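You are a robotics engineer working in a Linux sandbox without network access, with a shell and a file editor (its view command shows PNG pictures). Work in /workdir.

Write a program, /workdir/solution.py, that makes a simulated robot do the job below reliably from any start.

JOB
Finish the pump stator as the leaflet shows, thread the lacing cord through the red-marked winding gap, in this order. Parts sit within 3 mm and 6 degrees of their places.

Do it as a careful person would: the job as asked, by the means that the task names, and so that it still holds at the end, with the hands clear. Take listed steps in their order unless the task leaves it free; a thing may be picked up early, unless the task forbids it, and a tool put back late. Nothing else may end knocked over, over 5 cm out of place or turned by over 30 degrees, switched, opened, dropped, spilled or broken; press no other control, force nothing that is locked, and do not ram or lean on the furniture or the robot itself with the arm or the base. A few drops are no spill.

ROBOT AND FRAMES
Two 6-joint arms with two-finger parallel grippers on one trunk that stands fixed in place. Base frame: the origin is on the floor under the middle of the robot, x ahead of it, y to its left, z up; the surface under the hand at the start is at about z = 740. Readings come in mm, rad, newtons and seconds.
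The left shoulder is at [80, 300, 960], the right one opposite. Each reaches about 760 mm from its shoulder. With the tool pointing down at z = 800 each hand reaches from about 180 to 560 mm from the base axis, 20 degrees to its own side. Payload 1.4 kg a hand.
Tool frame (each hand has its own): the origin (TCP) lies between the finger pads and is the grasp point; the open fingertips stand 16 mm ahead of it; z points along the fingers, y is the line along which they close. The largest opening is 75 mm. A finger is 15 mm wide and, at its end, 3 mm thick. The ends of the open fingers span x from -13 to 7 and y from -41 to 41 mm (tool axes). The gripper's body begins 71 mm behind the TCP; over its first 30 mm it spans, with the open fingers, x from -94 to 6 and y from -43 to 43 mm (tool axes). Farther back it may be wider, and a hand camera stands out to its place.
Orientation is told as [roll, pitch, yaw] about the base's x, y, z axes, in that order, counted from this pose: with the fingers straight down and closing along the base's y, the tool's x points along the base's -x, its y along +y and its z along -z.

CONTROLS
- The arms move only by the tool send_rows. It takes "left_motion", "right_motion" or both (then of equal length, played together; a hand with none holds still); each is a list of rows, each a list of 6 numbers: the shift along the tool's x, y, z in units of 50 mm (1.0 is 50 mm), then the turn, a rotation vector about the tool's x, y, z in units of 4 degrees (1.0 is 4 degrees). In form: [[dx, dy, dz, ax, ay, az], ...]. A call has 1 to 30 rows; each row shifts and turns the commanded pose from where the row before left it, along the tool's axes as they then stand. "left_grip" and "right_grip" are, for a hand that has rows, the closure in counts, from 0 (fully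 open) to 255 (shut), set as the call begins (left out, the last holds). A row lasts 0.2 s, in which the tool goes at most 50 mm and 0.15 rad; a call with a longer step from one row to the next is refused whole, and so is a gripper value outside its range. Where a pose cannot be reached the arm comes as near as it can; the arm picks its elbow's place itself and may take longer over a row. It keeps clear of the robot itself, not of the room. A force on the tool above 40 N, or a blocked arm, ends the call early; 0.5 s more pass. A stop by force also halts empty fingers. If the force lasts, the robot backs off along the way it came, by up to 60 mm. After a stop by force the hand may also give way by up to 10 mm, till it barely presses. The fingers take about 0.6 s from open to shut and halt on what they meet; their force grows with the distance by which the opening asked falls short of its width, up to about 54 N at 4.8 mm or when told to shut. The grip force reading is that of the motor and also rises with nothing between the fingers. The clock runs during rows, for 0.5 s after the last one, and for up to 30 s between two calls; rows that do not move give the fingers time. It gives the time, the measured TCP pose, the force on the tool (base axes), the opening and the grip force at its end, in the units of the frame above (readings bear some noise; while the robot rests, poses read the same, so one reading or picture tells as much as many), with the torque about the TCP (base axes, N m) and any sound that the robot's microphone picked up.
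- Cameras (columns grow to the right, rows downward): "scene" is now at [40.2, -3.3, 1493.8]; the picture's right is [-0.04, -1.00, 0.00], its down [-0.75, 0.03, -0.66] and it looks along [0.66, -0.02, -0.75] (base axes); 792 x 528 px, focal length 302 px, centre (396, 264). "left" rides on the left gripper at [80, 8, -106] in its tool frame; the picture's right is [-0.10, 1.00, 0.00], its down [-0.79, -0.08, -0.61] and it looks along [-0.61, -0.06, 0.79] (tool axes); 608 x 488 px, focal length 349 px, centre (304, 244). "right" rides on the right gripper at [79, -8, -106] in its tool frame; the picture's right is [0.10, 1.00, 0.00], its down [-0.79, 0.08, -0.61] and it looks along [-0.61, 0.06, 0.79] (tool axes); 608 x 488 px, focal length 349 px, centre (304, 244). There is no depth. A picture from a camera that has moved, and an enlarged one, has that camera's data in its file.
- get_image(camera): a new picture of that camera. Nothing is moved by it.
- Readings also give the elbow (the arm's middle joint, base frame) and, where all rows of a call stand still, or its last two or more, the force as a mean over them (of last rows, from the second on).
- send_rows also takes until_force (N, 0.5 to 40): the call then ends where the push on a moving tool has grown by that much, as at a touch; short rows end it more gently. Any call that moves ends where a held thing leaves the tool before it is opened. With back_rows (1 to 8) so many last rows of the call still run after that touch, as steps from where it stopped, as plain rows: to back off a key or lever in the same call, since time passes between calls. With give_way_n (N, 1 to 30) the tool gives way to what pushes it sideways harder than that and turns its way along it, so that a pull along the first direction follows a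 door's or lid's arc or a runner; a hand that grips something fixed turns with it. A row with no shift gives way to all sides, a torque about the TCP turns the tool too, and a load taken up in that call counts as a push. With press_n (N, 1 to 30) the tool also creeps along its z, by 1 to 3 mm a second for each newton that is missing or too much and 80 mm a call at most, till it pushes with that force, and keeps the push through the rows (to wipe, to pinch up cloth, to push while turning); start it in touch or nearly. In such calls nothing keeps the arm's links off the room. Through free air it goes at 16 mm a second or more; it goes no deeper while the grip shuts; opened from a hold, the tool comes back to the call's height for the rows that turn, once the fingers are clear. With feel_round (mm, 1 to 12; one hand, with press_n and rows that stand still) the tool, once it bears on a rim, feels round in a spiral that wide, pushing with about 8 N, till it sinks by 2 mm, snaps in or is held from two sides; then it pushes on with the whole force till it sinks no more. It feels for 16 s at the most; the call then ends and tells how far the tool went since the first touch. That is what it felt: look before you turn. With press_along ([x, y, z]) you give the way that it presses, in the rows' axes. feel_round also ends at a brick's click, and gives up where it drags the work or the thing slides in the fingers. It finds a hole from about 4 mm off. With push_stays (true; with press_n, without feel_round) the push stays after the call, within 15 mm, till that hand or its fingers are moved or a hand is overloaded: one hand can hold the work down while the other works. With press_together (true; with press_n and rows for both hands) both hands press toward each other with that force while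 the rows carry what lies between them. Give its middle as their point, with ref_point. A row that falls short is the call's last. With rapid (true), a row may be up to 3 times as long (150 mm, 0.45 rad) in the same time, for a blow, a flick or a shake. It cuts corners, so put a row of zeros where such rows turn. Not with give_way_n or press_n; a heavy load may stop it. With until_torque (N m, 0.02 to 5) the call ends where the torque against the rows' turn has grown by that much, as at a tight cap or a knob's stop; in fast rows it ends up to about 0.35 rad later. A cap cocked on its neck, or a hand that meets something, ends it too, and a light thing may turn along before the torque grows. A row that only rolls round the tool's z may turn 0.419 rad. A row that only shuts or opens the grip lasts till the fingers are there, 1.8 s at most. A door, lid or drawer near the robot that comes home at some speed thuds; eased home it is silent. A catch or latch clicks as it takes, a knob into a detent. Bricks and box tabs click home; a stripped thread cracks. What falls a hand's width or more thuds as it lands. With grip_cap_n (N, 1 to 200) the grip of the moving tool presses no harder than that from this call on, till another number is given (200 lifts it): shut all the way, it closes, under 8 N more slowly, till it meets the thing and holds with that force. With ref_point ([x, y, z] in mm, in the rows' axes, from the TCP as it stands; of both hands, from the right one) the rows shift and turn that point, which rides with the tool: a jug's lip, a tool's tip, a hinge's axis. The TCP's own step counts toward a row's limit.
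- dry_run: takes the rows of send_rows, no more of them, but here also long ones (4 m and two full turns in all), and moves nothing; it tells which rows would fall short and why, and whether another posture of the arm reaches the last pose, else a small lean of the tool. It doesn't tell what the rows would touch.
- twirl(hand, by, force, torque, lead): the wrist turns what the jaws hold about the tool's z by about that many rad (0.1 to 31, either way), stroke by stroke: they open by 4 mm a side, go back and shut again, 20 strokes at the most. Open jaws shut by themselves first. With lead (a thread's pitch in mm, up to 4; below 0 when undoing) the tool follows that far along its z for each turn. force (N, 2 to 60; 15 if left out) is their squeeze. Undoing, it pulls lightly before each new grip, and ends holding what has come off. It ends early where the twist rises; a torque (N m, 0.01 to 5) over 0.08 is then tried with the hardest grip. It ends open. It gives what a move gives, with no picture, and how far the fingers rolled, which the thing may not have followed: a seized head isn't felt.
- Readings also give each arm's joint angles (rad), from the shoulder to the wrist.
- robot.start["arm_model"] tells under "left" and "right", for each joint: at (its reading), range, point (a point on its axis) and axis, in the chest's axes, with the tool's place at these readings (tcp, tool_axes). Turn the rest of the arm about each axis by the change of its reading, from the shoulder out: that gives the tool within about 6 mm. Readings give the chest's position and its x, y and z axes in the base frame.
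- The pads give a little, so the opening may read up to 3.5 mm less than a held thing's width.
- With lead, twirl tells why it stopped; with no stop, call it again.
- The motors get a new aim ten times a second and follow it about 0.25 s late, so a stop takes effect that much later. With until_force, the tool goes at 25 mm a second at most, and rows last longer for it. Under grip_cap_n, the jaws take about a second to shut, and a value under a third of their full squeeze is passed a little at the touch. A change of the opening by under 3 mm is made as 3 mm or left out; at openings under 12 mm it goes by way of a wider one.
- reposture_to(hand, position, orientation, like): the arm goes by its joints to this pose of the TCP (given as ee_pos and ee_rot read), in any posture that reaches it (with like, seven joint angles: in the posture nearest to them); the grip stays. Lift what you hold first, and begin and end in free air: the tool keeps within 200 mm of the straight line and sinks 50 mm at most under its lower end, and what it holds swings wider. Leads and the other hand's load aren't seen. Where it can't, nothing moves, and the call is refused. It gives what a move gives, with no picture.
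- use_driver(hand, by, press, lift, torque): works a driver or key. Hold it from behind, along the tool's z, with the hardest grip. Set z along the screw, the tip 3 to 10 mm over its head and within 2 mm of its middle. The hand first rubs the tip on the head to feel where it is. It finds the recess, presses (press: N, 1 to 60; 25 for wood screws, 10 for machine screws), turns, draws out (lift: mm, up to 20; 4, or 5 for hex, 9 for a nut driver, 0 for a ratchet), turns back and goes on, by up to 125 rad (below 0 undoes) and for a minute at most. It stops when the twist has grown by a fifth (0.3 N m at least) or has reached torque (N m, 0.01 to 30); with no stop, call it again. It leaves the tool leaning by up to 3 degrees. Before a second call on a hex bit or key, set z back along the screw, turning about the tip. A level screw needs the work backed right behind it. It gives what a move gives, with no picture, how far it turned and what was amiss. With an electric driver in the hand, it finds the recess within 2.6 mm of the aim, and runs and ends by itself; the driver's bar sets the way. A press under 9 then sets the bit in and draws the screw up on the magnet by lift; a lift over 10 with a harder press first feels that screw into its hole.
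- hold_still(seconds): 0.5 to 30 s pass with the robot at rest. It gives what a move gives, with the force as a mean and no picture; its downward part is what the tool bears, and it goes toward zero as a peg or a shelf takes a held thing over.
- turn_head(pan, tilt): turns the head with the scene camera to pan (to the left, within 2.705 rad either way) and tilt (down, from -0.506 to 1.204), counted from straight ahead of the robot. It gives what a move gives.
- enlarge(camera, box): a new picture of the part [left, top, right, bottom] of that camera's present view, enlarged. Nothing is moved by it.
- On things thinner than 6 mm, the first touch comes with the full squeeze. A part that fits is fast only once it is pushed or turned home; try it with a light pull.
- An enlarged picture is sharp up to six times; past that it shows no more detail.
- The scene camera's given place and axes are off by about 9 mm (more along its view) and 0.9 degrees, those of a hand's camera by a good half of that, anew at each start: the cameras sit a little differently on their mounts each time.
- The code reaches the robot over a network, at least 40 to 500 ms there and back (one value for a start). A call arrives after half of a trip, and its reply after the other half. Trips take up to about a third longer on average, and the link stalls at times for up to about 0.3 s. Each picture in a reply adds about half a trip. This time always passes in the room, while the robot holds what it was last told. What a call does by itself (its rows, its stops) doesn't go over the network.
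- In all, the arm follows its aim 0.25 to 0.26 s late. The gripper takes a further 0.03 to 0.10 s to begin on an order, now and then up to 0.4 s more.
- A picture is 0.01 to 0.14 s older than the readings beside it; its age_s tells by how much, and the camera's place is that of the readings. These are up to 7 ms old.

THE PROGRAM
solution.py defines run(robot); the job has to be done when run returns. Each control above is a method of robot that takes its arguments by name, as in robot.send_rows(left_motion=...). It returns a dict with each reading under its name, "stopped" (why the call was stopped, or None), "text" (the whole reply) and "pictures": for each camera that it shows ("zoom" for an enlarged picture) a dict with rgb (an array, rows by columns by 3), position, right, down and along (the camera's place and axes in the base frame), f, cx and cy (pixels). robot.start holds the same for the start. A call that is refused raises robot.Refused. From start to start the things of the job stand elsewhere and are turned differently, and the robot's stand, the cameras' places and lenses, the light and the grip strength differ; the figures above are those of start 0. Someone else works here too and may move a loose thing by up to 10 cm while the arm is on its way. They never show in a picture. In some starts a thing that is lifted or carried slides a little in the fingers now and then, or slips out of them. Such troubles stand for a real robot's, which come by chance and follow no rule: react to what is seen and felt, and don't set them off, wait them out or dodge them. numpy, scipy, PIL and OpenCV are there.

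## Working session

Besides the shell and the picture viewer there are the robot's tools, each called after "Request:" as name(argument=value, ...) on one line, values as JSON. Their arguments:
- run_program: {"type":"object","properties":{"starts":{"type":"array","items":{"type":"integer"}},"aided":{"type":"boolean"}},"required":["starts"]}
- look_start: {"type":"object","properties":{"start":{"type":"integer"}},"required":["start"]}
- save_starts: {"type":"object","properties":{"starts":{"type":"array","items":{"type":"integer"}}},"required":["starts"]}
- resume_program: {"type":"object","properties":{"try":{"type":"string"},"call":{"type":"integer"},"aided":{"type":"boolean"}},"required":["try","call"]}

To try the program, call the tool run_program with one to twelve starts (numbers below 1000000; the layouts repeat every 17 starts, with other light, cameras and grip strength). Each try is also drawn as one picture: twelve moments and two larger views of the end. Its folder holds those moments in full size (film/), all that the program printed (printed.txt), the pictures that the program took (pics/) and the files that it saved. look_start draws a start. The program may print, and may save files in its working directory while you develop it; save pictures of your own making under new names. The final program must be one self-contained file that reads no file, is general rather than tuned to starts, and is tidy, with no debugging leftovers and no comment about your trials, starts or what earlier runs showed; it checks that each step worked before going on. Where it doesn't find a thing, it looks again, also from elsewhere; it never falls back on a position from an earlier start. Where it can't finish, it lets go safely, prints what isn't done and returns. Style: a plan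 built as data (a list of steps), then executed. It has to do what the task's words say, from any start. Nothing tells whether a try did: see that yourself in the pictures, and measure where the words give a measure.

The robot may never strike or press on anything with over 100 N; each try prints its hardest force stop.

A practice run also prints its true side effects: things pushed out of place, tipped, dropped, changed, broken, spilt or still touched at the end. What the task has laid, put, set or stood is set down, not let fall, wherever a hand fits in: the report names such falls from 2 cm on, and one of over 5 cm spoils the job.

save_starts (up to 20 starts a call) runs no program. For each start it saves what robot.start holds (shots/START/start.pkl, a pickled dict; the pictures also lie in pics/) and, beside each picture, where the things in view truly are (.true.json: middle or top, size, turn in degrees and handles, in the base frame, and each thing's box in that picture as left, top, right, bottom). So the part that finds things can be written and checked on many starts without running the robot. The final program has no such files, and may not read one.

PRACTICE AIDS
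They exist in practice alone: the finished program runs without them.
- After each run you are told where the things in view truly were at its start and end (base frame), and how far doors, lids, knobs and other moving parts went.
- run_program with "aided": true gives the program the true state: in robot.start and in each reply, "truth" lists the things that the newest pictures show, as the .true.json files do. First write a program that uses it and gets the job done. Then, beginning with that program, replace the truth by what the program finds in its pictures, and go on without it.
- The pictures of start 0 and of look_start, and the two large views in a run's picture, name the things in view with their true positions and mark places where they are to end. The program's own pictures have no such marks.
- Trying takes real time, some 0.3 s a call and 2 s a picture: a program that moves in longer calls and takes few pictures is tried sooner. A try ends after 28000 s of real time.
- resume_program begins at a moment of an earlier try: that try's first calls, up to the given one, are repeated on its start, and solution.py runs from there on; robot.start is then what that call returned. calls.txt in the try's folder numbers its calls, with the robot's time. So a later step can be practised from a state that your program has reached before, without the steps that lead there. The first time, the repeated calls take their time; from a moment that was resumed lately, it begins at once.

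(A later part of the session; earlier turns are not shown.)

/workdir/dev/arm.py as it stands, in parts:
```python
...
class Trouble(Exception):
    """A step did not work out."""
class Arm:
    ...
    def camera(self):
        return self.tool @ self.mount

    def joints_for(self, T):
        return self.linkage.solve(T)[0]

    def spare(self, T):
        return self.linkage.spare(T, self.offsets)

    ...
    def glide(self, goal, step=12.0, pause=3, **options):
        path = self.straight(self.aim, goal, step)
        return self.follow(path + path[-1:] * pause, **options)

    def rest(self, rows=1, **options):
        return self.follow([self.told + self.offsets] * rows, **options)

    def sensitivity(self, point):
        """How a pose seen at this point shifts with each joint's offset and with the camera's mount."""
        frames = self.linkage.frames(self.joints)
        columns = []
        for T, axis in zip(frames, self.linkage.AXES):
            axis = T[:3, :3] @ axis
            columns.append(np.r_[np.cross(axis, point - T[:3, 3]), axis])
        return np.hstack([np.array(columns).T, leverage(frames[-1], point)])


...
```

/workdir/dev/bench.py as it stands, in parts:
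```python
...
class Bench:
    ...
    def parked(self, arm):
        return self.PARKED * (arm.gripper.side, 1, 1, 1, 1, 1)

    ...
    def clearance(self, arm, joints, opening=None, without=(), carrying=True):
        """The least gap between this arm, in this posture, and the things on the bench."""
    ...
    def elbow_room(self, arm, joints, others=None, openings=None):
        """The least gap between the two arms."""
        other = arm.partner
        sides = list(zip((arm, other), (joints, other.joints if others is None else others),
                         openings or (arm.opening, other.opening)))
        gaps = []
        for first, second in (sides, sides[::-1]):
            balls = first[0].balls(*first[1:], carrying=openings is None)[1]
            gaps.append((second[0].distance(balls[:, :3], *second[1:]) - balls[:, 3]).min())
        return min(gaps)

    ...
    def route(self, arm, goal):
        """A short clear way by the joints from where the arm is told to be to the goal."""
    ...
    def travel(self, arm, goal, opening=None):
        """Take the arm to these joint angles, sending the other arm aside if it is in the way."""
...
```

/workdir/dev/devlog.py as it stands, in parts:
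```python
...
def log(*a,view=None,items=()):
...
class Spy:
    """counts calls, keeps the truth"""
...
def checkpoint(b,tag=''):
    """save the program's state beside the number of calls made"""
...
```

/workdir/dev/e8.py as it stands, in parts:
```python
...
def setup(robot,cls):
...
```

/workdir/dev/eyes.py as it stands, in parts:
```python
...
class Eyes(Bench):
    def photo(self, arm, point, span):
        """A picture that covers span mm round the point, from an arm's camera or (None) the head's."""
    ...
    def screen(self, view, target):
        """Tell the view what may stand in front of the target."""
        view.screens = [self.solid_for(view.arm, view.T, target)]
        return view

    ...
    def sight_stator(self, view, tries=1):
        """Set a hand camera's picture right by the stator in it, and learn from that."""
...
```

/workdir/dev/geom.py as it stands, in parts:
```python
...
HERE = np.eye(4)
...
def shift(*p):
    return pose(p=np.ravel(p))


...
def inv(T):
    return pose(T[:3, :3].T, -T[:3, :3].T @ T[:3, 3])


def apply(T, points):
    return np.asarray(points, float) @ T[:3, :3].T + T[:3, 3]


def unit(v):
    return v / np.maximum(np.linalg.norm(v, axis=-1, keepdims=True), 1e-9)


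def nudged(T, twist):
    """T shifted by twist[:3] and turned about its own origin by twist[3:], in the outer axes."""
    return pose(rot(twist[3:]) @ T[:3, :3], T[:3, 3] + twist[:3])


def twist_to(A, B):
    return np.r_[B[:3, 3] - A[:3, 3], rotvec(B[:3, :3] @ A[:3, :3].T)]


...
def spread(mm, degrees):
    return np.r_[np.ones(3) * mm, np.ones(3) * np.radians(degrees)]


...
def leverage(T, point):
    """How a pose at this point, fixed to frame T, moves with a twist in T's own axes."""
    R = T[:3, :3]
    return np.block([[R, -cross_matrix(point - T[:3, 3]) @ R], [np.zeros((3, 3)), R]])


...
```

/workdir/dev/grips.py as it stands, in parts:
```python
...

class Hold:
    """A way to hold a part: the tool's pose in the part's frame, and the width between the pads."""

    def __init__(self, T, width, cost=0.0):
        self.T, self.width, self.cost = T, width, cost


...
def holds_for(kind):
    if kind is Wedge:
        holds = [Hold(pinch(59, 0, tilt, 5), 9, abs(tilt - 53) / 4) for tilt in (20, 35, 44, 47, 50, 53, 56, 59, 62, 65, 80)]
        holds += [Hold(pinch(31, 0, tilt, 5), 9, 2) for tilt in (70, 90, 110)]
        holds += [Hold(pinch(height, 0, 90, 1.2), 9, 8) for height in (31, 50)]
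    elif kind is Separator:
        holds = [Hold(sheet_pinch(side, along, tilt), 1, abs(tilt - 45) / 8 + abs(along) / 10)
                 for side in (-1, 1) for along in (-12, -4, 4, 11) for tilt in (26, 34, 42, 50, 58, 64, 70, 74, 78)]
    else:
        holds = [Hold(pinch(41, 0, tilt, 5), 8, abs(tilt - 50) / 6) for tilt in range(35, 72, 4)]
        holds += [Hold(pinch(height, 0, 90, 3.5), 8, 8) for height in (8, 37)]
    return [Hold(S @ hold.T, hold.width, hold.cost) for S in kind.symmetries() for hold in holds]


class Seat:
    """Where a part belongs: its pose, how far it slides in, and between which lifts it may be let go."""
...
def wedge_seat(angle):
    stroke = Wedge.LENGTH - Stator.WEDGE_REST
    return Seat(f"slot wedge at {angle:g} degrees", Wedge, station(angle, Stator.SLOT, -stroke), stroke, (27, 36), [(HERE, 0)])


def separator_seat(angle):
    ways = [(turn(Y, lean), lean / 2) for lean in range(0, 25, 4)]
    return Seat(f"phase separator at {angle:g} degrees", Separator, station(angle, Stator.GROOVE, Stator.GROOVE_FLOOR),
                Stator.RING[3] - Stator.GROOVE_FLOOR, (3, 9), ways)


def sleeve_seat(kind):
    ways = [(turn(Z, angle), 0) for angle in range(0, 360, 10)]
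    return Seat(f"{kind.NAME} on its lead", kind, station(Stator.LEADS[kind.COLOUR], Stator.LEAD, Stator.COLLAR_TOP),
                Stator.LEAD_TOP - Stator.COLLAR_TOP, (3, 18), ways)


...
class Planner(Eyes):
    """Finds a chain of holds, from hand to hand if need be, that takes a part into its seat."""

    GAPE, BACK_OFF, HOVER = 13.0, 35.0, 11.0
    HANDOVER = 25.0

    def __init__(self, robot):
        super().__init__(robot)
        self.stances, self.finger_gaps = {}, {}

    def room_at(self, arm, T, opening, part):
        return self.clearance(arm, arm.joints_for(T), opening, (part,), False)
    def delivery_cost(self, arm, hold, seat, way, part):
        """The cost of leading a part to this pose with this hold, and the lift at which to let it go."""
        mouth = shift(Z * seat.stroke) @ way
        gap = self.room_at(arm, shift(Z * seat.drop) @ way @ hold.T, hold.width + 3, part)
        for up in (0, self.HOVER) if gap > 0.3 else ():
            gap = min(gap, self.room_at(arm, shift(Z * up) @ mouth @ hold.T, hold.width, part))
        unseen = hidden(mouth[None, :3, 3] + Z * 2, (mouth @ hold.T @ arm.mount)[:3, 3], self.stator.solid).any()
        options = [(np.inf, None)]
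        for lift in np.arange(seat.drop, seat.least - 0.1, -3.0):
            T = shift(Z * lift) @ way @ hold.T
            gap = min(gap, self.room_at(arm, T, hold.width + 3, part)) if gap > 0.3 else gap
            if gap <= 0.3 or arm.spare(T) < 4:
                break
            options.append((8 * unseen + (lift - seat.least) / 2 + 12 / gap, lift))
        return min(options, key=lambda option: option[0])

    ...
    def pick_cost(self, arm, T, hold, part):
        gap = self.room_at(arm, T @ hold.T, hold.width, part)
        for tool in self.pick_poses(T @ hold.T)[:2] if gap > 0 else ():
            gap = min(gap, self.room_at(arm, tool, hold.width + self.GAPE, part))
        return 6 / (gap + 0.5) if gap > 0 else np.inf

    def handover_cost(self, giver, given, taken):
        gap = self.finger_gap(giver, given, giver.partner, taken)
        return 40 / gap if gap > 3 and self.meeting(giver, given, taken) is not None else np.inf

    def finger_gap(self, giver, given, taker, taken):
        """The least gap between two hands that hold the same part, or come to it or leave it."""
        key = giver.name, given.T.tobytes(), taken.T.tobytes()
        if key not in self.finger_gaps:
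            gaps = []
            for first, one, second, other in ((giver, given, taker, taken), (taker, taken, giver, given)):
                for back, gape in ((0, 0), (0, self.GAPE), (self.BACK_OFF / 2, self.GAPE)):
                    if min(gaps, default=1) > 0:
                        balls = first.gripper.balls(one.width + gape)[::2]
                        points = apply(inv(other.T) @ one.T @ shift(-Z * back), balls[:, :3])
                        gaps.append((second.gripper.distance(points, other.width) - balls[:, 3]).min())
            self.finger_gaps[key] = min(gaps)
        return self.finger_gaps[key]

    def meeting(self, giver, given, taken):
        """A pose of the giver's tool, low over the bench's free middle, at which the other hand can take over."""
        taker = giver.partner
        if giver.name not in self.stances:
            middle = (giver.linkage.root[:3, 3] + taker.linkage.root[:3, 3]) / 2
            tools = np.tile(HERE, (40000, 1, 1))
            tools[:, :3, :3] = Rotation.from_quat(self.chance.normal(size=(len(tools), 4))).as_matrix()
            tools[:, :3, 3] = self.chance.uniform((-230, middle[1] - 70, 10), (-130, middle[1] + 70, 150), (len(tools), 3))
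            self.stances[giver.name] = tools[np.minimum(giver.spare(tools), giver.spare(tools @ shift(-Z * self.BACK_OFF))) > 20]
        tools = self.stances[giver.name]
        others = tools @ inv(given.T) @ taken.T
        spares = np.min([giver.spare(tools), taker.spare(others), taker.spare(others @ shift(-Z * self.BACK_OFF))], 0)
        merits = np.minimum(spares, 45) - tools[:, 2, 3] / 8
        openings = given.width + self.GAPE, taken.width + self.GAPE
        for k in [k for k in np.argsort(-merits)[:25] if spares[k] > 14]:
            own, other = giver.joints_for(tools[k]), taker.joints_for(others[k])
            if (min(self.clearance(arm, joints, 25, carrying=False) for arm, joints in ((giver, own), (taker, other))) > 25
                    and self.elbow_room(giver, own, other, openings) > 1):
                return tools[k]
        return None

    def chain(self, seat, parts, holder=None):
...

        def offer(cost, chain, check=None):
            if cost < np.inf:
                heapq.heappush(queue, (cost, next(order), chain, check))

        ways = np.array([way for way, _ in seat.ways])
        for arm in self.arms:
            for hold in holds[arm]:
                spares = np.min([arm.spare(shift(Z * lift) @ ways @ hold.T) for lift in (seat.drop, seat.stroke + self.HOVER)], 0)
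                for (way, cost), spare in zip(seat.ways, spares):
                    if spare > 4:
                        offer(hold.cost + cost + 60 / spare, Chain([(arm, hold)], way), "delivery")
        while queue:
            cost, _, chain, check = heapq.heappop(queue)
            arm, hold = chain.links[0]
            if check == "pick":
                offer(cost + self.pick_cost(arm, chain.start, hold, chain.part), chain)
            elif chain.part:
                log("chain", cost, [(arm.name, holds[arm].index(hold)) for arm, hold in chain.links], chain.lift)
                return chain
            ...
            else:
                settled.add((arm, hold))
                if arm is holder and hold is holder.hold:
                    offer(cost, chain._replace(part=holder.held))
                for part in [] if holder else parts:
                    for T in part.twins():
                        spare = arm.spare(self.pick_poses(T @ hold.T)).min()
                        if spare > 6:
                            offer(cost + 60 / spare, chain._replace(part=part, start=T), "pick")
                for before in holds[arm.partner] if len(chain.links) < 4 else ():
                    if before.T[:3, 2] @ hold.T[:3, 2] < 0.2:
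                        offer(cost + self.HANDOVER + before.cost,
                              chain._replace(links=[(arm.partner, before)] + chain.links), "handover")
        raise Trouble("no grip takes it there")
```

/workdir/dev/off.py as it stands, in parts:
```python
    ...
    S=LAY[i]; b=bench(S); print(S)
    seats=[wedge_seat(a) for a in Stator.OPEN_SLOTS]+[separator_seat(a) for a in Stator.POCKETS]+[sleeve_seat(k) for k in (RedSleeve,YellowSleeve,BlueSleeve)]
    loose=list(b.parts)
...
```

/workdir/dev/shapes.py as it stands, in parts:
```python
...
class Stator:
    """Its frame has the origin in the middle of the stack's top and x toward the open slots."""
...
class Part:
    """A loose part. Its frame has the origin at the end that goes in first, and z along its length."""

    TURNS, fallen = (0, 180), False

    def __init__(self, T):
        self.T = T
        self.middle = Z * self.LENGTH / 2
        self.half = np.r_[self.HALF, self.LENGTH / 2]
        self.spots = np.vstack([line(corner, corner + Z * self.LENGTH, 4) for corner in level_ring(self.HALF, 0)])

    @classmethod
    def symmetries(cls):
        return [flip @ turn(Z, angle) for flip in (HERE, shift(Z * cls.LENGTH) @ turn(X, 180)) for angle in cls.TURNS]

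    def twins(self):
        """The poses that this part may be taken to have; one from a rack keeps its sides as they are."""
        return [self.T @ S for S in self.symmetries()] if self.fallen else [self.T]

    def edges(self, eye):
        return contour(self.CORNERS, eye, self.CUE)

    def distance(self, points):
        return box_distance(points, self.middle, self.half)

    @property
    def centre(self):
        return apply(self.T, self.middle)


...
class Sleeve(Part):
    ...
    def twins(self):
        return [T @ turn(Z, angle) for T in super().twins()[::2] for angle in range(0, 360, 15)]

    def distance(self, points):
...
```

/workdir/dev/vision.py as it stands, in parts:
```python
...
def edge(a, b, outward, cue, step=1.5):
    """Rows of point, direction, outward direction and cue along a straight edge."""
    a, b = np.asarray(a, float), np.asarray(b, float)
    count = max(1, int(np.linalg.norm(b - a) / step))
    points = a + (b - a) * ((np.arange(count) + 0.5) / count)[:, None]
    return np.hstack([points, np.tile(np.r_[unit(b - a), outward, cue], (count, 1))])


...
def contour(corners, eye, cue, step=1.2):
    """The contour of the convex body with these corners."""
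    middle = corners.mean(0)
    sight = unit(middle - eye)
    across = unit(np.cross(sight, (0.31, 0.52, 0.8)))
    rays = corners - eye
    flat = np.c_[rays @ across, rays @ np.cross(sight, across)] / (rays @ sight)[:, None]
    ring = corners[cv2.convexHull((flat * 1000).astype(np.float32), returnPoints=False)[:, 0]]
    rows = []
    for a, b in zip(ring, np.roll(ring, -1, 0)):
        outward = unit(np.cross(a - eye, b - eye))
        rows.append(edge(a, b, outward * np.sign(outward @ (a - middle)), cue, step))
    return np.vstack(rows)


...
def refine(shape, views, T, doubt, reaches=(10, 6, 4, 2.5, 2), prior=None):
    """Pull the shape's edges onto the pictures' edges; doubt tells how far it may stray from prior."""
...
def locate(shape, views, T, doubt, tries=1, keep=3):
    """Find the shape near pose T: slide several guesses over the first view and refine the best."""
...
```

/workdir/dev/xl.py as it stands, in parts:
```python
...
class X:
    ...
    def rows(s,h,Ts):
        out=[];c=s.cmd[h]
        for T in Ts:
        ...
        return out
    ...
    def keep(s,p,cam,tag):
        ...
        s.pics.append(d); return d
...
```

```bash
cd /workdir/dev
python3 - <<'E'
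s=open('grips.py').read()
s=s.replace("GAPE, BACK_OFF, HOVER = 13.0, 35.0, 11.0","GAPE, BACK_OFF, HOVER, APPROACH = 13.0, 35.0, 11.0, 40.0")
s=s.replace("for lift in (seat.drop, seat.stroke + self.HOVER)], 0)","for lift in (seat.drop, seat.stroke + self.APPROACH)], 0)")
s=s.replace("(lift - seat.least) / 2 + 12 / gap, lift))","(lift - seat.least) / 2 + scarce(gap, 3.8, 16), lift))")
s=s.replace("return 6 / (gap + 0.5) if gap > 0 else np.inf","return scarce(gap + 0.5, 6, 6) if gap > 0 else np.inf")
s=s.replace("return 40 / gap if gap > 3","return scarce(gap, 12, 50) if gap > 3")
s=s.replace("cost + 60 / spare, Chain","cost + scarce(spare, 45, 60), Chain").replace("offer(cost + 60 / spare, chain","offer(cost + scarce(spare, 45, 60), chain")
s=s.replace("class Hold:",'''def scarce(margin, ample, weight):
    """The cost of a margin that is less than ample."""
    return weight * max(1 / margin - 1 / ample, 0)


class Hold:''',1)
s=s.replace('''        taker = giver.partner
        if giver.name not in self.stances:''','''        key = giver.name, given.T.tobytes(), taken.T.tobytes()
        if key not in self.meetings:
            self.meetings[key] = self.find_meeting(giver, given, giver.partner, taken)
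        return self.meetings[key]

    def find_meeting(self, giver, given, taker, taken):
        if giver.name not in self.stances:''')
s=s.replace("self.stances, self.finger_gaps = {}, {}","self.stances, self.meetings, self.finger_gaps = {}, {}, {}")
s=s.replace("range(0, 360, 10)]\n    return Seat(f\"{kind.NAME}","range(0, 360, 15)]\n    return Seat(f\"{kind.NAME}")
s=s.replace("abs(tilt - 50) / 6) for tilt in range(35, 72, 4)]","abs(tilt - 50) / 6) for tilt in range(35, 72, 5)]")
open('grips.py','w').write(s)
s=open('off.py').read()
s=s.replace("[separator_seat(a) for a in Stator.POCKETS]","[separator_seat(a) for a in eval(sys.argv[2])]").replace("[wedge_seat(a) for a in Stator.OPEN_SLOTS]","[wedge_seat(a) for a in Stator.OPEN_SLOTS[3:]]")
open('off.py','w').write(s)
E
./py off.py 0,7,3,4 '(22.5,-67.5,-22.5)' | cut -c1-150 & ./py off.py 1,2,6,5 '(22.5,-67.5,-22.5)' > /tmp/o2; wait; cut -c1-150 /tmp/o2
```

```text
(600, 50)
slot wedge at 11.25 degrees        y=140 [('l', 6)] [] cost 3 lift 33 lean 0 tilt 56 gap 3.7 spare 49  0.4s
slot wedge at 33.75 degrees        y=176 [('l', 9)] [] cost 12 lift 36 lean 0 tilt 65 gap 4.4 spare 25  0.4s
slot wedge at 56.25 degrees        y=212 [('l', 5), ('r', 35), ('l', 29), ('r', 7)] [28, 9, 8] cost 3 lift 33 lean 0 tilt 59 gap 3.5 spare 31  3.9s
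phase separator at 22.5 degrees    y=-245 [('l', 68)] [] cost 22 lift 3 lean 20 tilt 64 gap 0.6 spare 19  0.9s
phase separator at -67.5 degrees   y=-293 [('r', 12)] [] cost 0 lift 3 lean 0 tilt 50 gap 9.0 spare 52  1.5s
phase separator at -22.5 degrees   y=-341 [('r', 20), ('l', 92), ('r', 23)] [15, 11] cost 0 lift 3 lean 0 tilt 64 gap 6.1 spare 40  4.4s
red sleeve on its lead             y=-427 [('r', 17)] [] cost 0 lift 3 lean 150 tilt 70 gap 4.0 spare 58  2.5s
yellow sleeve on its lead          y=-464 [('r', 7)] [] cost 0 lift 3 lean 30 tilt 70 gap 4.0 spare 59  2.9s
blue sleeve on its lead            y=-390 [('r', 5)] [] cost 0 lift 3 lean 75 tilt 60 gap 4.0 spare 64  2.0s
(600, -50)
slot wedge at 11.25 degrees        y=140 [('r', 5)] [] cost 3 lift 33 lean 0 tilt 53 gap 3.9 spare 64  0.3s
slot wedge at 33.75 degrees        y=176 [('r', 6)] [] cost 3 lift 33 lean 0 tilt 56 gap 3.7 spare 76  0.3s
slot wedge at 56.25 degrees        y=212 [('r', 9)] [] cost 12 lift 36 lean 0 tilt 65 gap 4.4 spare 87  0.5s
phase separator at 22.5 degrees    y=-245 [('r', 30), ('l', 69)] [6] cost 5 lift 3 lean 24 tilt 70 gap 1.7 spare 18  2.0s
phase separator at -67.5 degrees   y=-293 [('r', 29)] [] cost 0 lift 3 lean 0 tilt 42 gap 9.0 spare 69  0.6s
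phase separator at -22.5 degrees   y=-341 [('r', 47), ('l', 92), ('r', 31)] [14, 16] cost 0 lift 3 lean 0 tilt 58 gap 5.1 spare 55  5.4s
red sleeve on its lead             y=-427 [('r', 5)] [] cost 0 lift 3 lean 30 tilt 60 gap 4.0 spare 74  0.7s
yellow sleeve on its lead          y=-464 [('r', 5)] [] cost 0 lift 3 lean 30 tilt 60 gap 4.0 spare 69  1.6s
blue sleeve on its lead            y=-390 [('r', 13)] [] cost 0 lift 3 lean 105 tilt 50 gap 4.0 spare 78  0.3s
(600, 0)
slot wedge at 11.25 degrees        y=140 [('r', 7)] [] cost 3 lift 33 lean 0 tilt 59 gap 3.5 spare 61  0.4s
slot wedge at 33.75 degrees        y=176 [('r', 9)] [] cost 12 lift 36 lean 0 tilt 65 gap 4.4 spare 85  0.4s
slot wedge at 56.25 degrees        y=212 [('l', 4), ('r', 36), ('l', 61), ('r', 6)] [30, 9, 8] cost 3 lift 33 lean 0 tilt 56 gap 3.7 spare 42  4.4s
phase separator at 22.5 degrees    y=-245 [('r', 30), ('l', 69)] [6] cost 5 lift 3 lean 24 tilt 70 gap 1.7 spare 28  2.6s
phase separator at -67.5 degrees   y=-293 [('r', 29)] [] cost 0 lift 3 lean 0 tilt 42 gap 9.0 spare 50  0.5s
phase separator at -22.5 degrees   y=-341 [('r', 56), ('l', 83), ('r', 31)] [14, 12] cost 0 lift 3 lean 0 tilt 58 gap 5.1 spare 45  4.8s
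red sleeve on its lead             y=-427 [('r', 6)] [] cost 0 lift 3 lean 30 tilt 65 gap 4.0 spare 69  1.6s
yellow sleeve on its lead          y=-464 [('r', 6)] [] cost 0 lift 3 lean 30 tilt 65 gap 4.0 spare 66  2.2s
blue sleeve on its lead            y=-390 [('r', 4)] [] cost 0 lift 3 lean 75 tilt 55 gap 4.0 spare 73  1.1s
(550, 100)
slot wedge at 11.25 degrees        y=140 [('l', 5)] [] cost 3 lift 33 lean 0 tilt 53 gap 3.9 spare 106  0.5s
slot wedge at 33.75 degrees        y=176 [('l', 5)] [] cost 3 lift 33 lean 0 tilt 53 gap 3.9 spare 67  0.5s
slot wedge at 56.25 degrees        y=212 [('l', 5), ('r', 35), ('l', 29), ('r', 7)] [28, 9, 8] cost 3 lift 33 lean 0 tilt 59 gap 3.5 spare 47  4.5s
phase separator at 22.5 degrees    y=-293 [('l', 41)] [] cost 2 lift 3 lean 12 tilt 64 gap 2.7 spare 30  1.1s
phase separator at -67.5 degrees   y=-245 [('r', 3)] [] cost 0 lift 3 lean 0 tilt 50 gap 9.0 spare 61  0.5s
phase separator at -22.5 degrees   y=-341 [('l', 67), ('r', 31)] [5] cost 0 lift 3 lean 0 tilt 58 gap 5.1 spare 56  4.6s
red sleeve on its lead             y=-427 [('r', 7)] [] cost 0 lift 3 lean 30 tilt 70 gap 4.0 spare 65  3.7s
yellow sleeve on its lead          y=-464 [('r', 7)] [] cost 0 lift 3 lean 30 tilt 70 gap 4.0 spare 71  4.0s
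blue sleeve on its lead            y=-390 [('r', 5)] [] cost 0 lift 3 lean 75 tilt 60 gap 4.0 spare 66  3.0s
(550, 50)
slot wedge at 11.25 degrees        y=140 [('l', 5)] [] cost 3 lift 33 lean 0 tilt 53 gap 3.9 spare 79  0.6s
slot wedge at 33.75 degrees        y=176 [('l', 6)] [] cost 3 lift 33 lean 0 tilt 56 gap 3.7 spare 41  0.6s
slot wedge at 56.25 degrees        y=212 [('l', 4), ('r', 36), ('l', 61), ('r', 5)] [30, 9, 9] cost 3 lift 33 lean 0 tilt 53 gap 3.9 spare 53  4.7s
phase separator at 22.5 degrees    y=-245 [('l', 68)] [] cost 1 lift 3 lean 24 tilt 64 gap 2.9 spare 58  1.3s
phase separator at -67.5 degrees   y=-341 [('r', 20)] [] cost 0 lift 3 lean 0 tilt 42 gap 9.0 spare 65  0.3s
phase separator at -22.5 degrees   y=-293 [('l', 68), ('r', 31)] [6] cost 0 lift 3 lean 0 tilt 58 gap 5.1 spare 76  4.4s
red sleeve on its lead             y=-427 [('r', 5)] [] cost 0 lift 3 lean 30 tilt 60 gap 4.0 spare 63  2.2s
yellow sleeve on its lead          y=-464 [('r', 5)] [] cost 0 lift 3 lean 30 tilt 60 gap 4.0 spare 68  2.7s
blue sleeve on its lead            y=-390 [('r', 4)] [] cost 0 lift 3 lean 75 tilt 55 gap 4.0 spare 81  1.8s
(550, 0)
slot wedge at 11.25 degrees        y=140 [('r', 5)] [] cost 3 lift 33 lean 0 tilt 53 gap 3.9 spare 80  0.6s
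slot wedge at 33.75 degrees        y=176 [('r', 7)] [] cost 3 lift 33 lean 0 tilt 59 gap 3.5 spare 109  0.4s
slot wedge at 56.25 degrees        y=212 [('l', 5), ('r', 61), ('l', 36), ('r', 4)] [9, 9, 30] cost 3 lift 33 lean 0 tilt 50 gap 4.2 spare 65  5.0s
phase separator at 22.5 degrees    y=-245 [('l', 68)] [] cost 1 lift 3 lean 24 tilt 64 gap 2.9 spare 52  1.1s
phase separator at -67.5 degrees   y=-293 [('r', 28)] [] cost 0 lift 3 lean 0 tilt 34 gap 9.0 spare 57  0.5s
phase separator at -22.5 degrees   y=-341 [('r', 29)] [] cost 0 lift 3 lean 0 tilt 42 gap 9.0 spare 31  1.3s
red sleeve on its lead             y=-427 [('r', 14)] [] cost 0 lift 3 lean 150 tilt 55 gap 4.0 spare 73  1.2s
yellow sleeve on its lead          y=-464 [('r', 14)] [] cost 0 lift 3 lean 150 tilt 55 gap 4.0 spare 74  1.7s
blue sleeve on its lead            y=-390 [('r', 3)] [] cost 0 lift 3 lean 75 tilt 50 gap 4.0 spare 91  0.8s
(550, -50)
slot wedge at 11.25 degrees        y=140 [('r', 5)] [] cost 3 lift 33 lean 0 tilt 53 gap 3.9 spare 106  0.4s
slot wedge at 33.75 degrees        y=176 [('r', 5)] [] cost 3 lift 33 lean 0 tilt 53 gap 3.9 spare 110  0.4s
slot wedge at 56.25 degrees        y=212 [('r', 6)] [] cost 3 lift 33 lean 0 tilt 56 gap 3.7 spare 105  0.4s
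phase separator at 22.5 degrees    y=-245 [('l', 68)] [] cost 1 lift 3 lean 24 tilt 64 gap 2.9 spare 41  1.1s
phase separator at -67.5 degrees   y=-293 [('r', 28)] [] cost 0 lift 3 lean 0 tilt 34 gap 9.0 spare 77  0.6s
phase separator at -22.5 degrees   y=-341 [('r', 29)] [] cost 0 lift 3 lean 0 tilt 42 gap 9.0 spare 44  2.0s
red sleeve on its lead             y=-427 [('r', 3)] [] cost 0 lift 3 lean 30 tilt 50 gap 4.0 spare 77  0.5s
yellow sleeve on its lead          y=-464 [('r', 3)] [] cost 0 lift 3 lean 30 tilt 50 gap 4.0 spare 76  0.8s
blue sleeve on its lead            y=-390 [('r', 3)] [] cost 0 lift 3 lean 105 tilt 50 gap 4.0 spare 100  1.0s
(500, 150)
slot wedge at 11.25 degrees        y=248 [('l', 5)] [] cost 3 lift 33 lean 0 tilt 53 gap 3.9 spare 119  0.4s
slot wedge at 33.75 degrees        y=284 [('l', 5)] [] cost 3 lift 33 lean 0 tilt 53 gap 3.9 spare 87  0.6s
slot wedge at 56.25 degrees        y=320 [('l', 5)] [] cost 3 lift 33 lean 0 tilt 53 gap 3.9 spare 67  0.5s
phase separator at 22.5 degrees    y=-245 [('l', 55)] [] cost 0 lift 3 lean 0 tilt 34 gap 5.6 spare 60  0.2s
phase separator at -67.5 degrees   y=-341 [('r', 12)] [] cost 0 lift 3 lean 0 tilt 50 gap 9.0 spare 72  0.3s
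phase separator at -22.5 degrees   y=-293 [('l', 67), ('r', 31)] [5] cost 0 lift 3 lean 0 tilt 58 gap 5.1 spare 72  4.6s
red sleeve on its lead             y=-427 [('l', 14)] [] cost 0 lift 3 lean 45 tilt 55 gap 4.0 spare 75  3.2s
yellow sleeve on its lead          y=-464 [('r', 6)] [] cost 0 lift 3 lean 30 tilt 65 gap 4.0 spare 59  4.4s
blue sleeve on its lead            y=-390 [('l', 3)] [] cost 0 lift 3 lean 180 tilt 50 gap 4.0 spare 84  0.7s
```

```bash
cd /workdir/dev
cat > work.py <<'E'
from grips import *

# ---------------------------------------------------------------- handling parts


class Hands(Planner):
    DRIFT = np.diag(spread(0.8, 0.4) ** 2)
    SNUG = np.r_[1.2, 0.4, 1.2, np.radians([1, 2, 1])]
    SLID = np.r_[5, 0.4, 5, np.radians([1.5, 10, 1.5])]

    def look_at(self, arm, part, doubt, tries=1):
        """Find a part in a hand's own picture, as that arm's readings place it."""
        stray = np.sqrt(np.diag(doubt)[:3].max())
        view = self.screen(self.photo(arm, part.centre, part.LENGTH + 25 + 5 * stray), part)
        fit = locate(part, [view], part.T, doubt, tries)
        log("look", arm.name, part.NAME, fit.share, fit.count, twist_to(part.T, fit.T),
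            np.sqrt(np.diag(fit.covariance))[:3] if fit.count else None, view=view, items=[(part, fit.T)])
        if fit.share < 0.55 or fit.count < 15:
            raise Trouble(f"the {part.NAME} is not where it was")
        part.T = fit.T
        return fit

    def settle(self, arm, goal, tolerance, tries=5):
        """Bring the tool to the goal by its readings."""
        arm.glide(goal)
        for _ in range(tries):
            miss = twist_to(arm.tool, goal)
            log("settle", miss)
            if np.linalg.norm(miss[:3] * (1, 1, 0.7)) < tolerance:
                break
            arm.glide(nudged(arm.aim, miss * (0.8, 0.8, 0.8, 0, 0, 0)))

    def lookout(self, arm, part, tool, opening):
        """A posture near this hold from which the part is seen from another side."""
        for side, up in ((70, 35), (-70, 35), (40, 35), (-40, 35), (70, 0), (-70, 0), (0, 35)):
            T = shift(Z * up) @ tool @ shift(0, side, -self.BACK_OFF - 10)
            joints = arm.joints_for(T)
            if arm.spare(T) > 6 and self.clearance(arm, joints, opening) > 14 and (
                    not arm.partner.held or self.elbow_room(arm, joints) > 20):
                return joints
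        return arm.joints_for(tool @ shift(-Z * self.BACK_OFF))

    def grasp(self, arm, part, hold, doubt):
        """Steer the open hand onto a part by its own pictures, and shut it."""
        opening = hold.width + self.GAPE
        self.travel(arm, self.lookout(arm, part, part.T @ hold.T, opening), opening)
        fit = self.look_at(arm, part, np.diag(doubt ** 2), 8)
        self.travel(arm, arm.joints_for(part.T @ hold.T @ shift(-Z * self.BACK_OFF)))
        self.settle(arm, part.T @ hold.T @ shift(-Z * 14), 2.5)
        self.look_at(arm, part, fit.covariance + 2 * self.DRIFT)
        self.settle(arm, part.T @ hold.T, 1.2)
        astray = twist_to(HERE, inv(part.T @ hold.T) @ arm.tool)
        arm.rest(5, opening=0)
        log("closed", arm.opening, astray, arm.force)
        if not -3.5 < arm.opening - hold.width < 2:
            raise Trouble(f"the fingers missed the {part.NAME}")
        arm.keep(part, Hold(hold.T @ nudged(HERE, astray * (1, 0, 1, 0, 1, 0)), hold.width))

    def fit_held(self, arm, view):
        """Find the held part in its own hand's picture; True if it has slid in the fingers."""
        part, tool = arm.held, view.T @ inv(arm.mount)
        prior = tool @ inv(arm.hold.T)
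        lever = leverage(tool, prior[:3, 3])
        snug, slid = (lever @ np.diag(doubt ** 2) @ lever.T for doubt in (self.SNUG, self.SLID))
        self.screen(view, part)
        fit = refine(part, [view], tool @ arm.in_hand, snug, (8, 5, 3, 2), prior)
        other = locate(part, [view], prior, slid, 8, 2)
        moved_on = other.share > fit.share + 0.06 and other.count > fit.count + 4
        log("held", part.NAME, fit.share, fit.count, twist_to(HERE, inv(prior) @ fit.T), "| wide", other.share, other.count,
            twist_to(HERE, inv(prior) @ other.T), "SLID" * int(moved_on), view=view, items=[(part, (other if moved_on else fit).T)])
        if moved_on:
            fit, arm.hold = other, Hold(inv(other.T) @ tool, arm.hold.width)
        if fit.share < 0.3:
            raise Trouble(f"the {part.NAME} is not in the fingers")
        arm.in_hand, part.T = inv(tool) @ fit.T, fit.T
        return moved_on

    def inspect(self, arm):
        part = arm.held
        part.T = arm.tool @ arm.in_hand
        self.fit_held(arm, self.photo(arm, part.centre, part.LENGTH + 40))

    def pick(self, chain):
        (arm, hold), part = chain.links[0], chain.part
        self.travel(arm.partner, self.parked(arm.partner))
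        part.T = chain.start
        self.grasp(arm, part, hold, spread(8, 2))
        arm.glide(shift(Z * 40) @ arm.aim, 6)
        self.inspect(arm)

    def hand_over(self, chain):
        (giver, given), (taker, taken) = chain.links[:2]
        part = giver.held
        self.travel(giver, giver.joints_for(self.meeting(giver, given, taken)))
        part.T = giver.tool @ giver.in_hand
        checkpoint(self, "meeting")
        self.grasp(taker, part, taken, spread(4, 2))
        giver.let_go(self.GAPE)
        giver.glide(giver.aim @ shift(-Z * (self.BACK_OFF + 10)))
        self.inspect(taker)

    def measure(self, arm, seat):
        """Set the held part's pose right by one picture of it with the stator."""
        part = arm.held
        part.T = arm.tool @ arm.in_hand
        view = self.photo(arm, (part.centre + seat.T[:3, 3] + Z * seat.stroke) / 2, 125)
        sighted = self.sight_stator(view, 6)
        slid = self.fit_held(arm, view)
        return sighted, slid

    def lower(self, arm, goal, step, force=3.5):
        """Lead the held part down to the goal by the readings; False if it bears on something first."""
        part = arm.held
        felt = inv(arm.tool) @ part.T
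        for _ in range(20):
            miss = twist_to(part.T, goal)
            log("  lower", miss[:3] @ goal[:3, :3], "lag", twist_to(arm.aim, arm.tool)[:3], arm.force)
            if miss[2] > -1.0:
                return True
            if arm.force[2] > force:
                return False
            turning = 0.5 * miss[3:] * (np.linalg.norm(miss[3:]) > np.radians(1))
            change = np.r_[0.6 * miss[:2], max(miss[2], min(miss[2] / 2, -3), -step), turning]
            arm.glide(nudged(part.T, change) @ inv(part.T) @ arm.aim, pause=2)
            part.T = arm.tool @ felt
        return False

    def insert(self, chain, seat):
        arm = chain.links[0][0]
        part = arm.held

        def over(lift):
            return shift(Z * lift) @ chain.way

        def at():
            offset = twist_to(over(seat.stroke), part.T)
            return np.r_[offset[:3] @ seat.T[:3, :3], offset[3:] @ seat.T[:3, :3]]

        self.travel(arm.partner, self.parked(arm.partner))
        self.travel(arm, arm.joints_for(over(seat.stroke + self.APPROACH) @ inv(arm.in_hand)))
        checkpoint(self, "approach")
        self.measure(arm, seat)
        log("AT", at())
        self.lower(arm, over(seat.stroke + self.HOVER), 12)
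        self.measure(arm, seat)
        log("AT", at())
        entry = max(seat.stroke - 7, chain.lift)
        for stray in (0, 0, 1, -1, 2, -2):
            aside = shift(stray * unit((part.centre - arm.camera[:3, 3]) * (1, 1, 0)))
            self.lower(arm, aside @ over(seat.stroke + 3), 3)
            self.measure(arm, seat)
            log("AT", at())
            entered = self.lower(arm, aside @ over(entry), 3)
            self.measure(arm, seat)
            log("AT", at(), entered)
            if at()[2] < -3:
                break
            arm.glide(shift(Z * 16) @ arm.aim, 5)
            self.measure(arm, seat)
        else:
            raise Trouble(f"the {part.NAME} would not go in")
        checkpoint(self, "entered")
        self.lower(arm, over(chain.lift), 6, 6)
        arm.let_go(5)
        part.T, part.seated = seat.T, True
        arm.glide(shift(Z * (seat.stroke + 25 - chain.lift)) @ arm.aim, 6)
        view = self.photo(arm, apply(seat.T, Z * part.LENGTH), 125)
        self.sight_stator(view, 6)
        fit = refine(part, [self.screen(view, part)], seat.T, spread(2, 3))
        log("SEATED", fit.share, fit.count, twist_to(HERE, inv(seat.T) @ fit.T), view=view, items=[(part, fit.T)])

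    def place(self, seat):
        for _ in range(8):
            holder = next((arm for arm in self.arms if arm.held), None)
            chain = self.chain(seat, [part for part in self.parts if isinstance(part, seat.kind) and not part.seated], holder)
            if not holder:
                self.pick(chain)
            elif len(chain.links) > 1:
                self.hand_over(chain)
            else:
                return self.insert(chain, seat)
E
python3 - <<'E'
s=open('arm.py').read()
s=s.replace('''    def sensitivity(self''','''    def keep(self, part, hold):
        self.held, self.hold, self.in_hand = part, hold, inv(hold.T)

    def let_go(self, gape):
        self.rest(4, opening=self.hold.width + gape)
        self.held = None

    def sensitivity(self''')
open('arm.py','w').write(s)
s=open('shapes.py').read()
s=s.replace("TURNS, fallen = (0, 180), False","TURNS, fallen, seated = (0, 180), False, False")
s=s.replace('''        return contour(self.CORNERS, eye, self.CUE)''','''        return contour(self.CORNERS, eye, self.CUE)''')
open('shapes.py','w').write(s)
s=open('vision.py').read()
s=s.replace('''        rows.append(edge(a, b, outward * np.sign(outward @ (a - middle)), cue, step))''','''        rows.append(edge(a, b, outward * np.sign(outward @ (a - middle)), cue, step if np.linalg.norm(b - a) > 12 else step / 2))''')
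open('vision.py','w').write(s)
s=open('bench.py').read()
s=s.replace('''        other = arm.partner
        path = self.route(arm, goal) if self.elbow_room(arm, goal) > 8 else None
        if path is None and np.abs(other.joints - self.parked(other)).max() > 0.1:''','''        other = arm.partner
        if opening is None and np.abs(arm.told + arm.offsets - goal).max() < 0.01:
            return
        path = self.route(arm, goal) if other.held or self.elbow_room(arm, goal) > 8 else None
        if path is None and not other.held and np.abs(other.joints - self.parked(other)).max() > 0.1:''')
open('bench.py','w').write(s)
E
cat > e10.py <<'E'
import devlog,traceback
from e8 import *
def run(robot):
    robot=devlog.Spy(robot); b=setup(robot,Hands)
    seats=[wedge_seat(a) for a in Stator.OPEN_SLOTS[::-1][:2]]+[separator_seat(a) for a in Stator.POCKETS]+[sleeve_seat(k) for k in (RedSleeve,YellowSleeve,BlueSleeve)]
    for seat in seats:
        log('=====',seat.name)
        try: b.place(seat)
        except Trouble as e:
            log('TROUBLE',e); return
        checkpoint(b,'placed')
E
cat > ../solution.py <<'E'
import sys
sys.path.insert(0,'/workdir/dev')
from e10 import run
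E
./py -c "import e10" ; cat py
```

```text
#!/bin/bash
OMP_NUM_THREADS=1 PYTHONPATH=/workdir/dev:$PYTHONPATH exec python3 "$@"
```

Request:
run_program(starts=[0,18,28])

```text
start 0: the program ran to its end; ended at 323 s after 146 calls; force stops 0; side effects: none; picture: runs/016_start0/film.png
truly, at the start (base frame, mm): slot wedge middle [546.0, 365.0, 779.0], turned -90.0 degrees; slot wedge middle [546.0, 329.0, 779.0], turned -90.0 degrees; slot wedge middle [546.0, 293.0, 779.0], turned -90.0 degrees; slot wedge middle [546.0, 257.0, 779.0], turned -90.0 degrees; slot wedge middle [546.0, 221.0, 779.0], turned -90.0 degrees; slot wedge middle [546.0, 185.0, 779.0], turned -90.0 degrees; phase separator middle [525.0, -200.0, 766.0], turned -90.0 degrees; phase separator middle [525.0, -248.0, 766.0], turned -90.0 degrees; phase separator middle [525.0, -296.0, 766.0], turned -90.0 degrees; blue lead sleeve middle [525.0, -345.0, 782.0], turned -90.0 degrees; lacing cord middle [500.0, -54.0, 772.0]; red-marked winding gap top [554.0, 4.0, 843.0], turned -45.0 degrees; lacing bodkin middle [517.0, -105.0, 755.0], turned -91.0 degrees; yellow patch lead middle [500.0, 549.0, 743.0]; blue patch lead middle [600.0, 549.0, 743.0]; blue plug middle [626.0, 660.0, 746.0], turned 0.0 degrees
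truly, at the end (base frame, mm): slot wedge middle [546.0, 365.0, 779.0], turned -90.0 degrees; slot wedge middle [546.0, 329.0, 779.0], turned -90.0 degrees; slot wedge middle [546.0, 293.0, 779.0], turned -90.0 degrees; slot wedge middle [620.0, 82.0, 813.0], turned -35.0 degrees; slot wedge middle [546.0, 221.0, 779.0], turned -90.0 degrees; phase separator middle [525.0, -200.0, 766.0], turned -90.0 degrees; phase separator middle [525.0, -248.0, 766.0], turned -90.0 degrees; phase separator middle [525.0, -296.0, 766.0], turned -90.0 degrees; red lead sleeve middle [525.0, -382.0, 782.0], turned -90.0 degrees; yellow lead sleeve middle [525.0, -419.0, 782.0], turned -90.0 degrees; blue lead sleeve middle [525.0, -345.0, 782.0], turned -90.0 degrees; lacing cord middle [500.0, -54.0, 772.0]; lacing bodkin middle [517.0, -105.0, 755.0], turned -91.0 degrees; pump stator leaflet middle [893.0, -47.0, 873.0], turned -84.0 degrees

start 18: the program ran to its end; ended at 231 s after 109 calls; force stops 0; side effects: none; picture: runs/016_start18/film.png
truly, at the start (base frame, mm): slot wedge middle [496.0, 365.0, 779.0], turned -90.0 degrees; slot wedge middle [496.0, 329.0, 779.0], turned -90.0 degrees; slot wedge middle [496.0, 293.0, 779.0], turned -90.0 degrees; slot wedge middle [496.0, 257.0, 779.0], turned -90.0 degrees; slot wedge middle [496.0, 221.0, 779.0], turned -90.0 degrees; slot wedge middle [496.0, 185.0, 779.0], turned -90.0 degrees; phase separator middle [475.0, -200.0, 766.0], turned -90.0 degrees; phase separator middle [475.0, -248.0, 766.0], turned -90.0 degrees; phase separator middle [475.0, -296.0, 766.0], turned -90.0 degrees; red lead sleeve middle [475.0, -382.0, 782.0], turned -90.0 degrees; yellow lead sleeve middle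 [475.0, -419.0, 782.0], turned -90.0 degrees; blue lead sleeve middle [475.0, -345.0, 782.0], turned -90.0 degrees; lacing cord middle [454.0, -55.0, 772.0]; red-marked winding gap top [504.0, 4.0, 843.0], turned -45.0 degrees; lacing bodkin middle [488.0, -113.0, 746.0], turned -91.0 degrees; yellow patch lead middle [450.0, 549.0, 743.0]
truly, at the end (base frame, mm): slot wedge middle [496.0, 365.0, 779.0], turned -90.0 degrees; slot wedge middle [583.0, 70.0, 813.0], turned -56.0 degrees; slot wedge middle [496.0, 293.0, 779.0], turned -90.0 degrees; slot wedge middle [496.0, 257.0, 779.0], turned -90.0 degrees; slot wedge middle [496.0, 221.0, 779.0], turned -90.0 degrees; phase separator middle [475.0, -200.0, 766.0], turned -90.0 degrees; phase separator middle [475.0, -248.0, 766.0], turned -90.0 degrees; phase separator middle [475.0, -296.0, 766.0], turned -90.0 degrees; red lead sleeve middle [475.0, -382.0, 782.0], turned -90.0 degrees; yellow lead sleeve middle [475.0, -419.0, 782.0], turned -90.0 degrees; blue lead sleeve middle [475.0, -345.0, 782.0], turned -90.0 degrees; lacing cord middle [454.0, -55.0, 772.0]; lacing bodkin middle [488.0, -113.0, 746.0], turned -91.0 degrees; pump stator leaflet middle [770.0, 58.0, 873.0], turned -95.0 degrees

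start 28: the program ran to its end; ended at 264 s after 109 calls; force stops 0; side effects: none; picture: runs/016_start28/film.png
truly, at the start (base frame, mm): slot wedge middle [546.0, 265.0, 779.0], turned -90.0 degrees; slot wedge middle [546.0, 229.0, 779.0], turned -90.0 degrees; slot wedge middle [546.0, 193.0, 779.0], turned -90.0 degrees; slot wedge middle [546.0, 157.0, 779.0], turned -90.0 degrees; slot wedge middle [546.0, 121.0, 779.0], turned -90.0 degrees; slot wedge middle [546.0, 85.0, 779.0], turned -90.0 degrees; phase separator middle [525.0, -300.0, 766.0], turned -90.0 degrees; phase separator middle [525.0, -348.0, 766.0], turned -90.0 degrees; phase separator middle [525.0, -396.0, 766.0], turned -90.0 degrees; red lead sleeve middle [525.0, -482.0, 782.0], turned -90.0 degrees; yellow lead sleeve middle [525.0, -519.0, 782.0], turned -90.0 degrees; blue lead sleeve middle [525.0, -445.0, 782.0], turned -90.0 degrees; lacing cord middle [502.0, -154.0, 772.0]; red-marked winding gap top [554.0, -96.0, 843.0], turned -45.0 degrees; yellow patch lead middle [500.0, 449.0, 743.0]; blue patch lead middle [600.0, 449.0, 743.0]
truly, at the end (base frame, mm): slot wedge middle [546.0, 265.0, 779.0], turned -90.0 degrees; slot wedge middle [546.0, 229.0, 779.0], turned -90.0 degrees; slot wedge middle [546.0, 193.0, 779.0], turned -90.0 degrees; slot wedge middle [546.0, 157.0, 779.0], turned -90.0 degrees; slot wedge middle [632.0, -30.0, 813.0], turned -56.0 degrees; slot wedge middle [620.0, -18.0, 813.0], turned -35.0 degrees; phase separator middle [525.0, -300.0, 766.0], turned -90.0 degrees; phase separator middle [525.0, -348.0, 766.0], turned -90.0 degrees; phase separator middle [525.0, -396.0, 766.0], turned -90.0 degrees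; yellow lead sleeve middle [525.0, -519.0, 782.0], turned -90.0 degrees; blue lead sleeve middle [525.0, -445.0, 782.0], turned -90.0 degrees; lacing cord middle [502.0, -154.0, 772.0]; red-marked winding gap top [554.0, -96.0, 843.0], turned -45.0 degrees; lacing bodkin middle [526.0, -207.0, 755.0], turned -89.0 degrees; yellow plug middle [474.0, 560.0, 746.0], turned 0.0 degrees; yellow patch lead middle [500.0, 449.0, 743.0]
```

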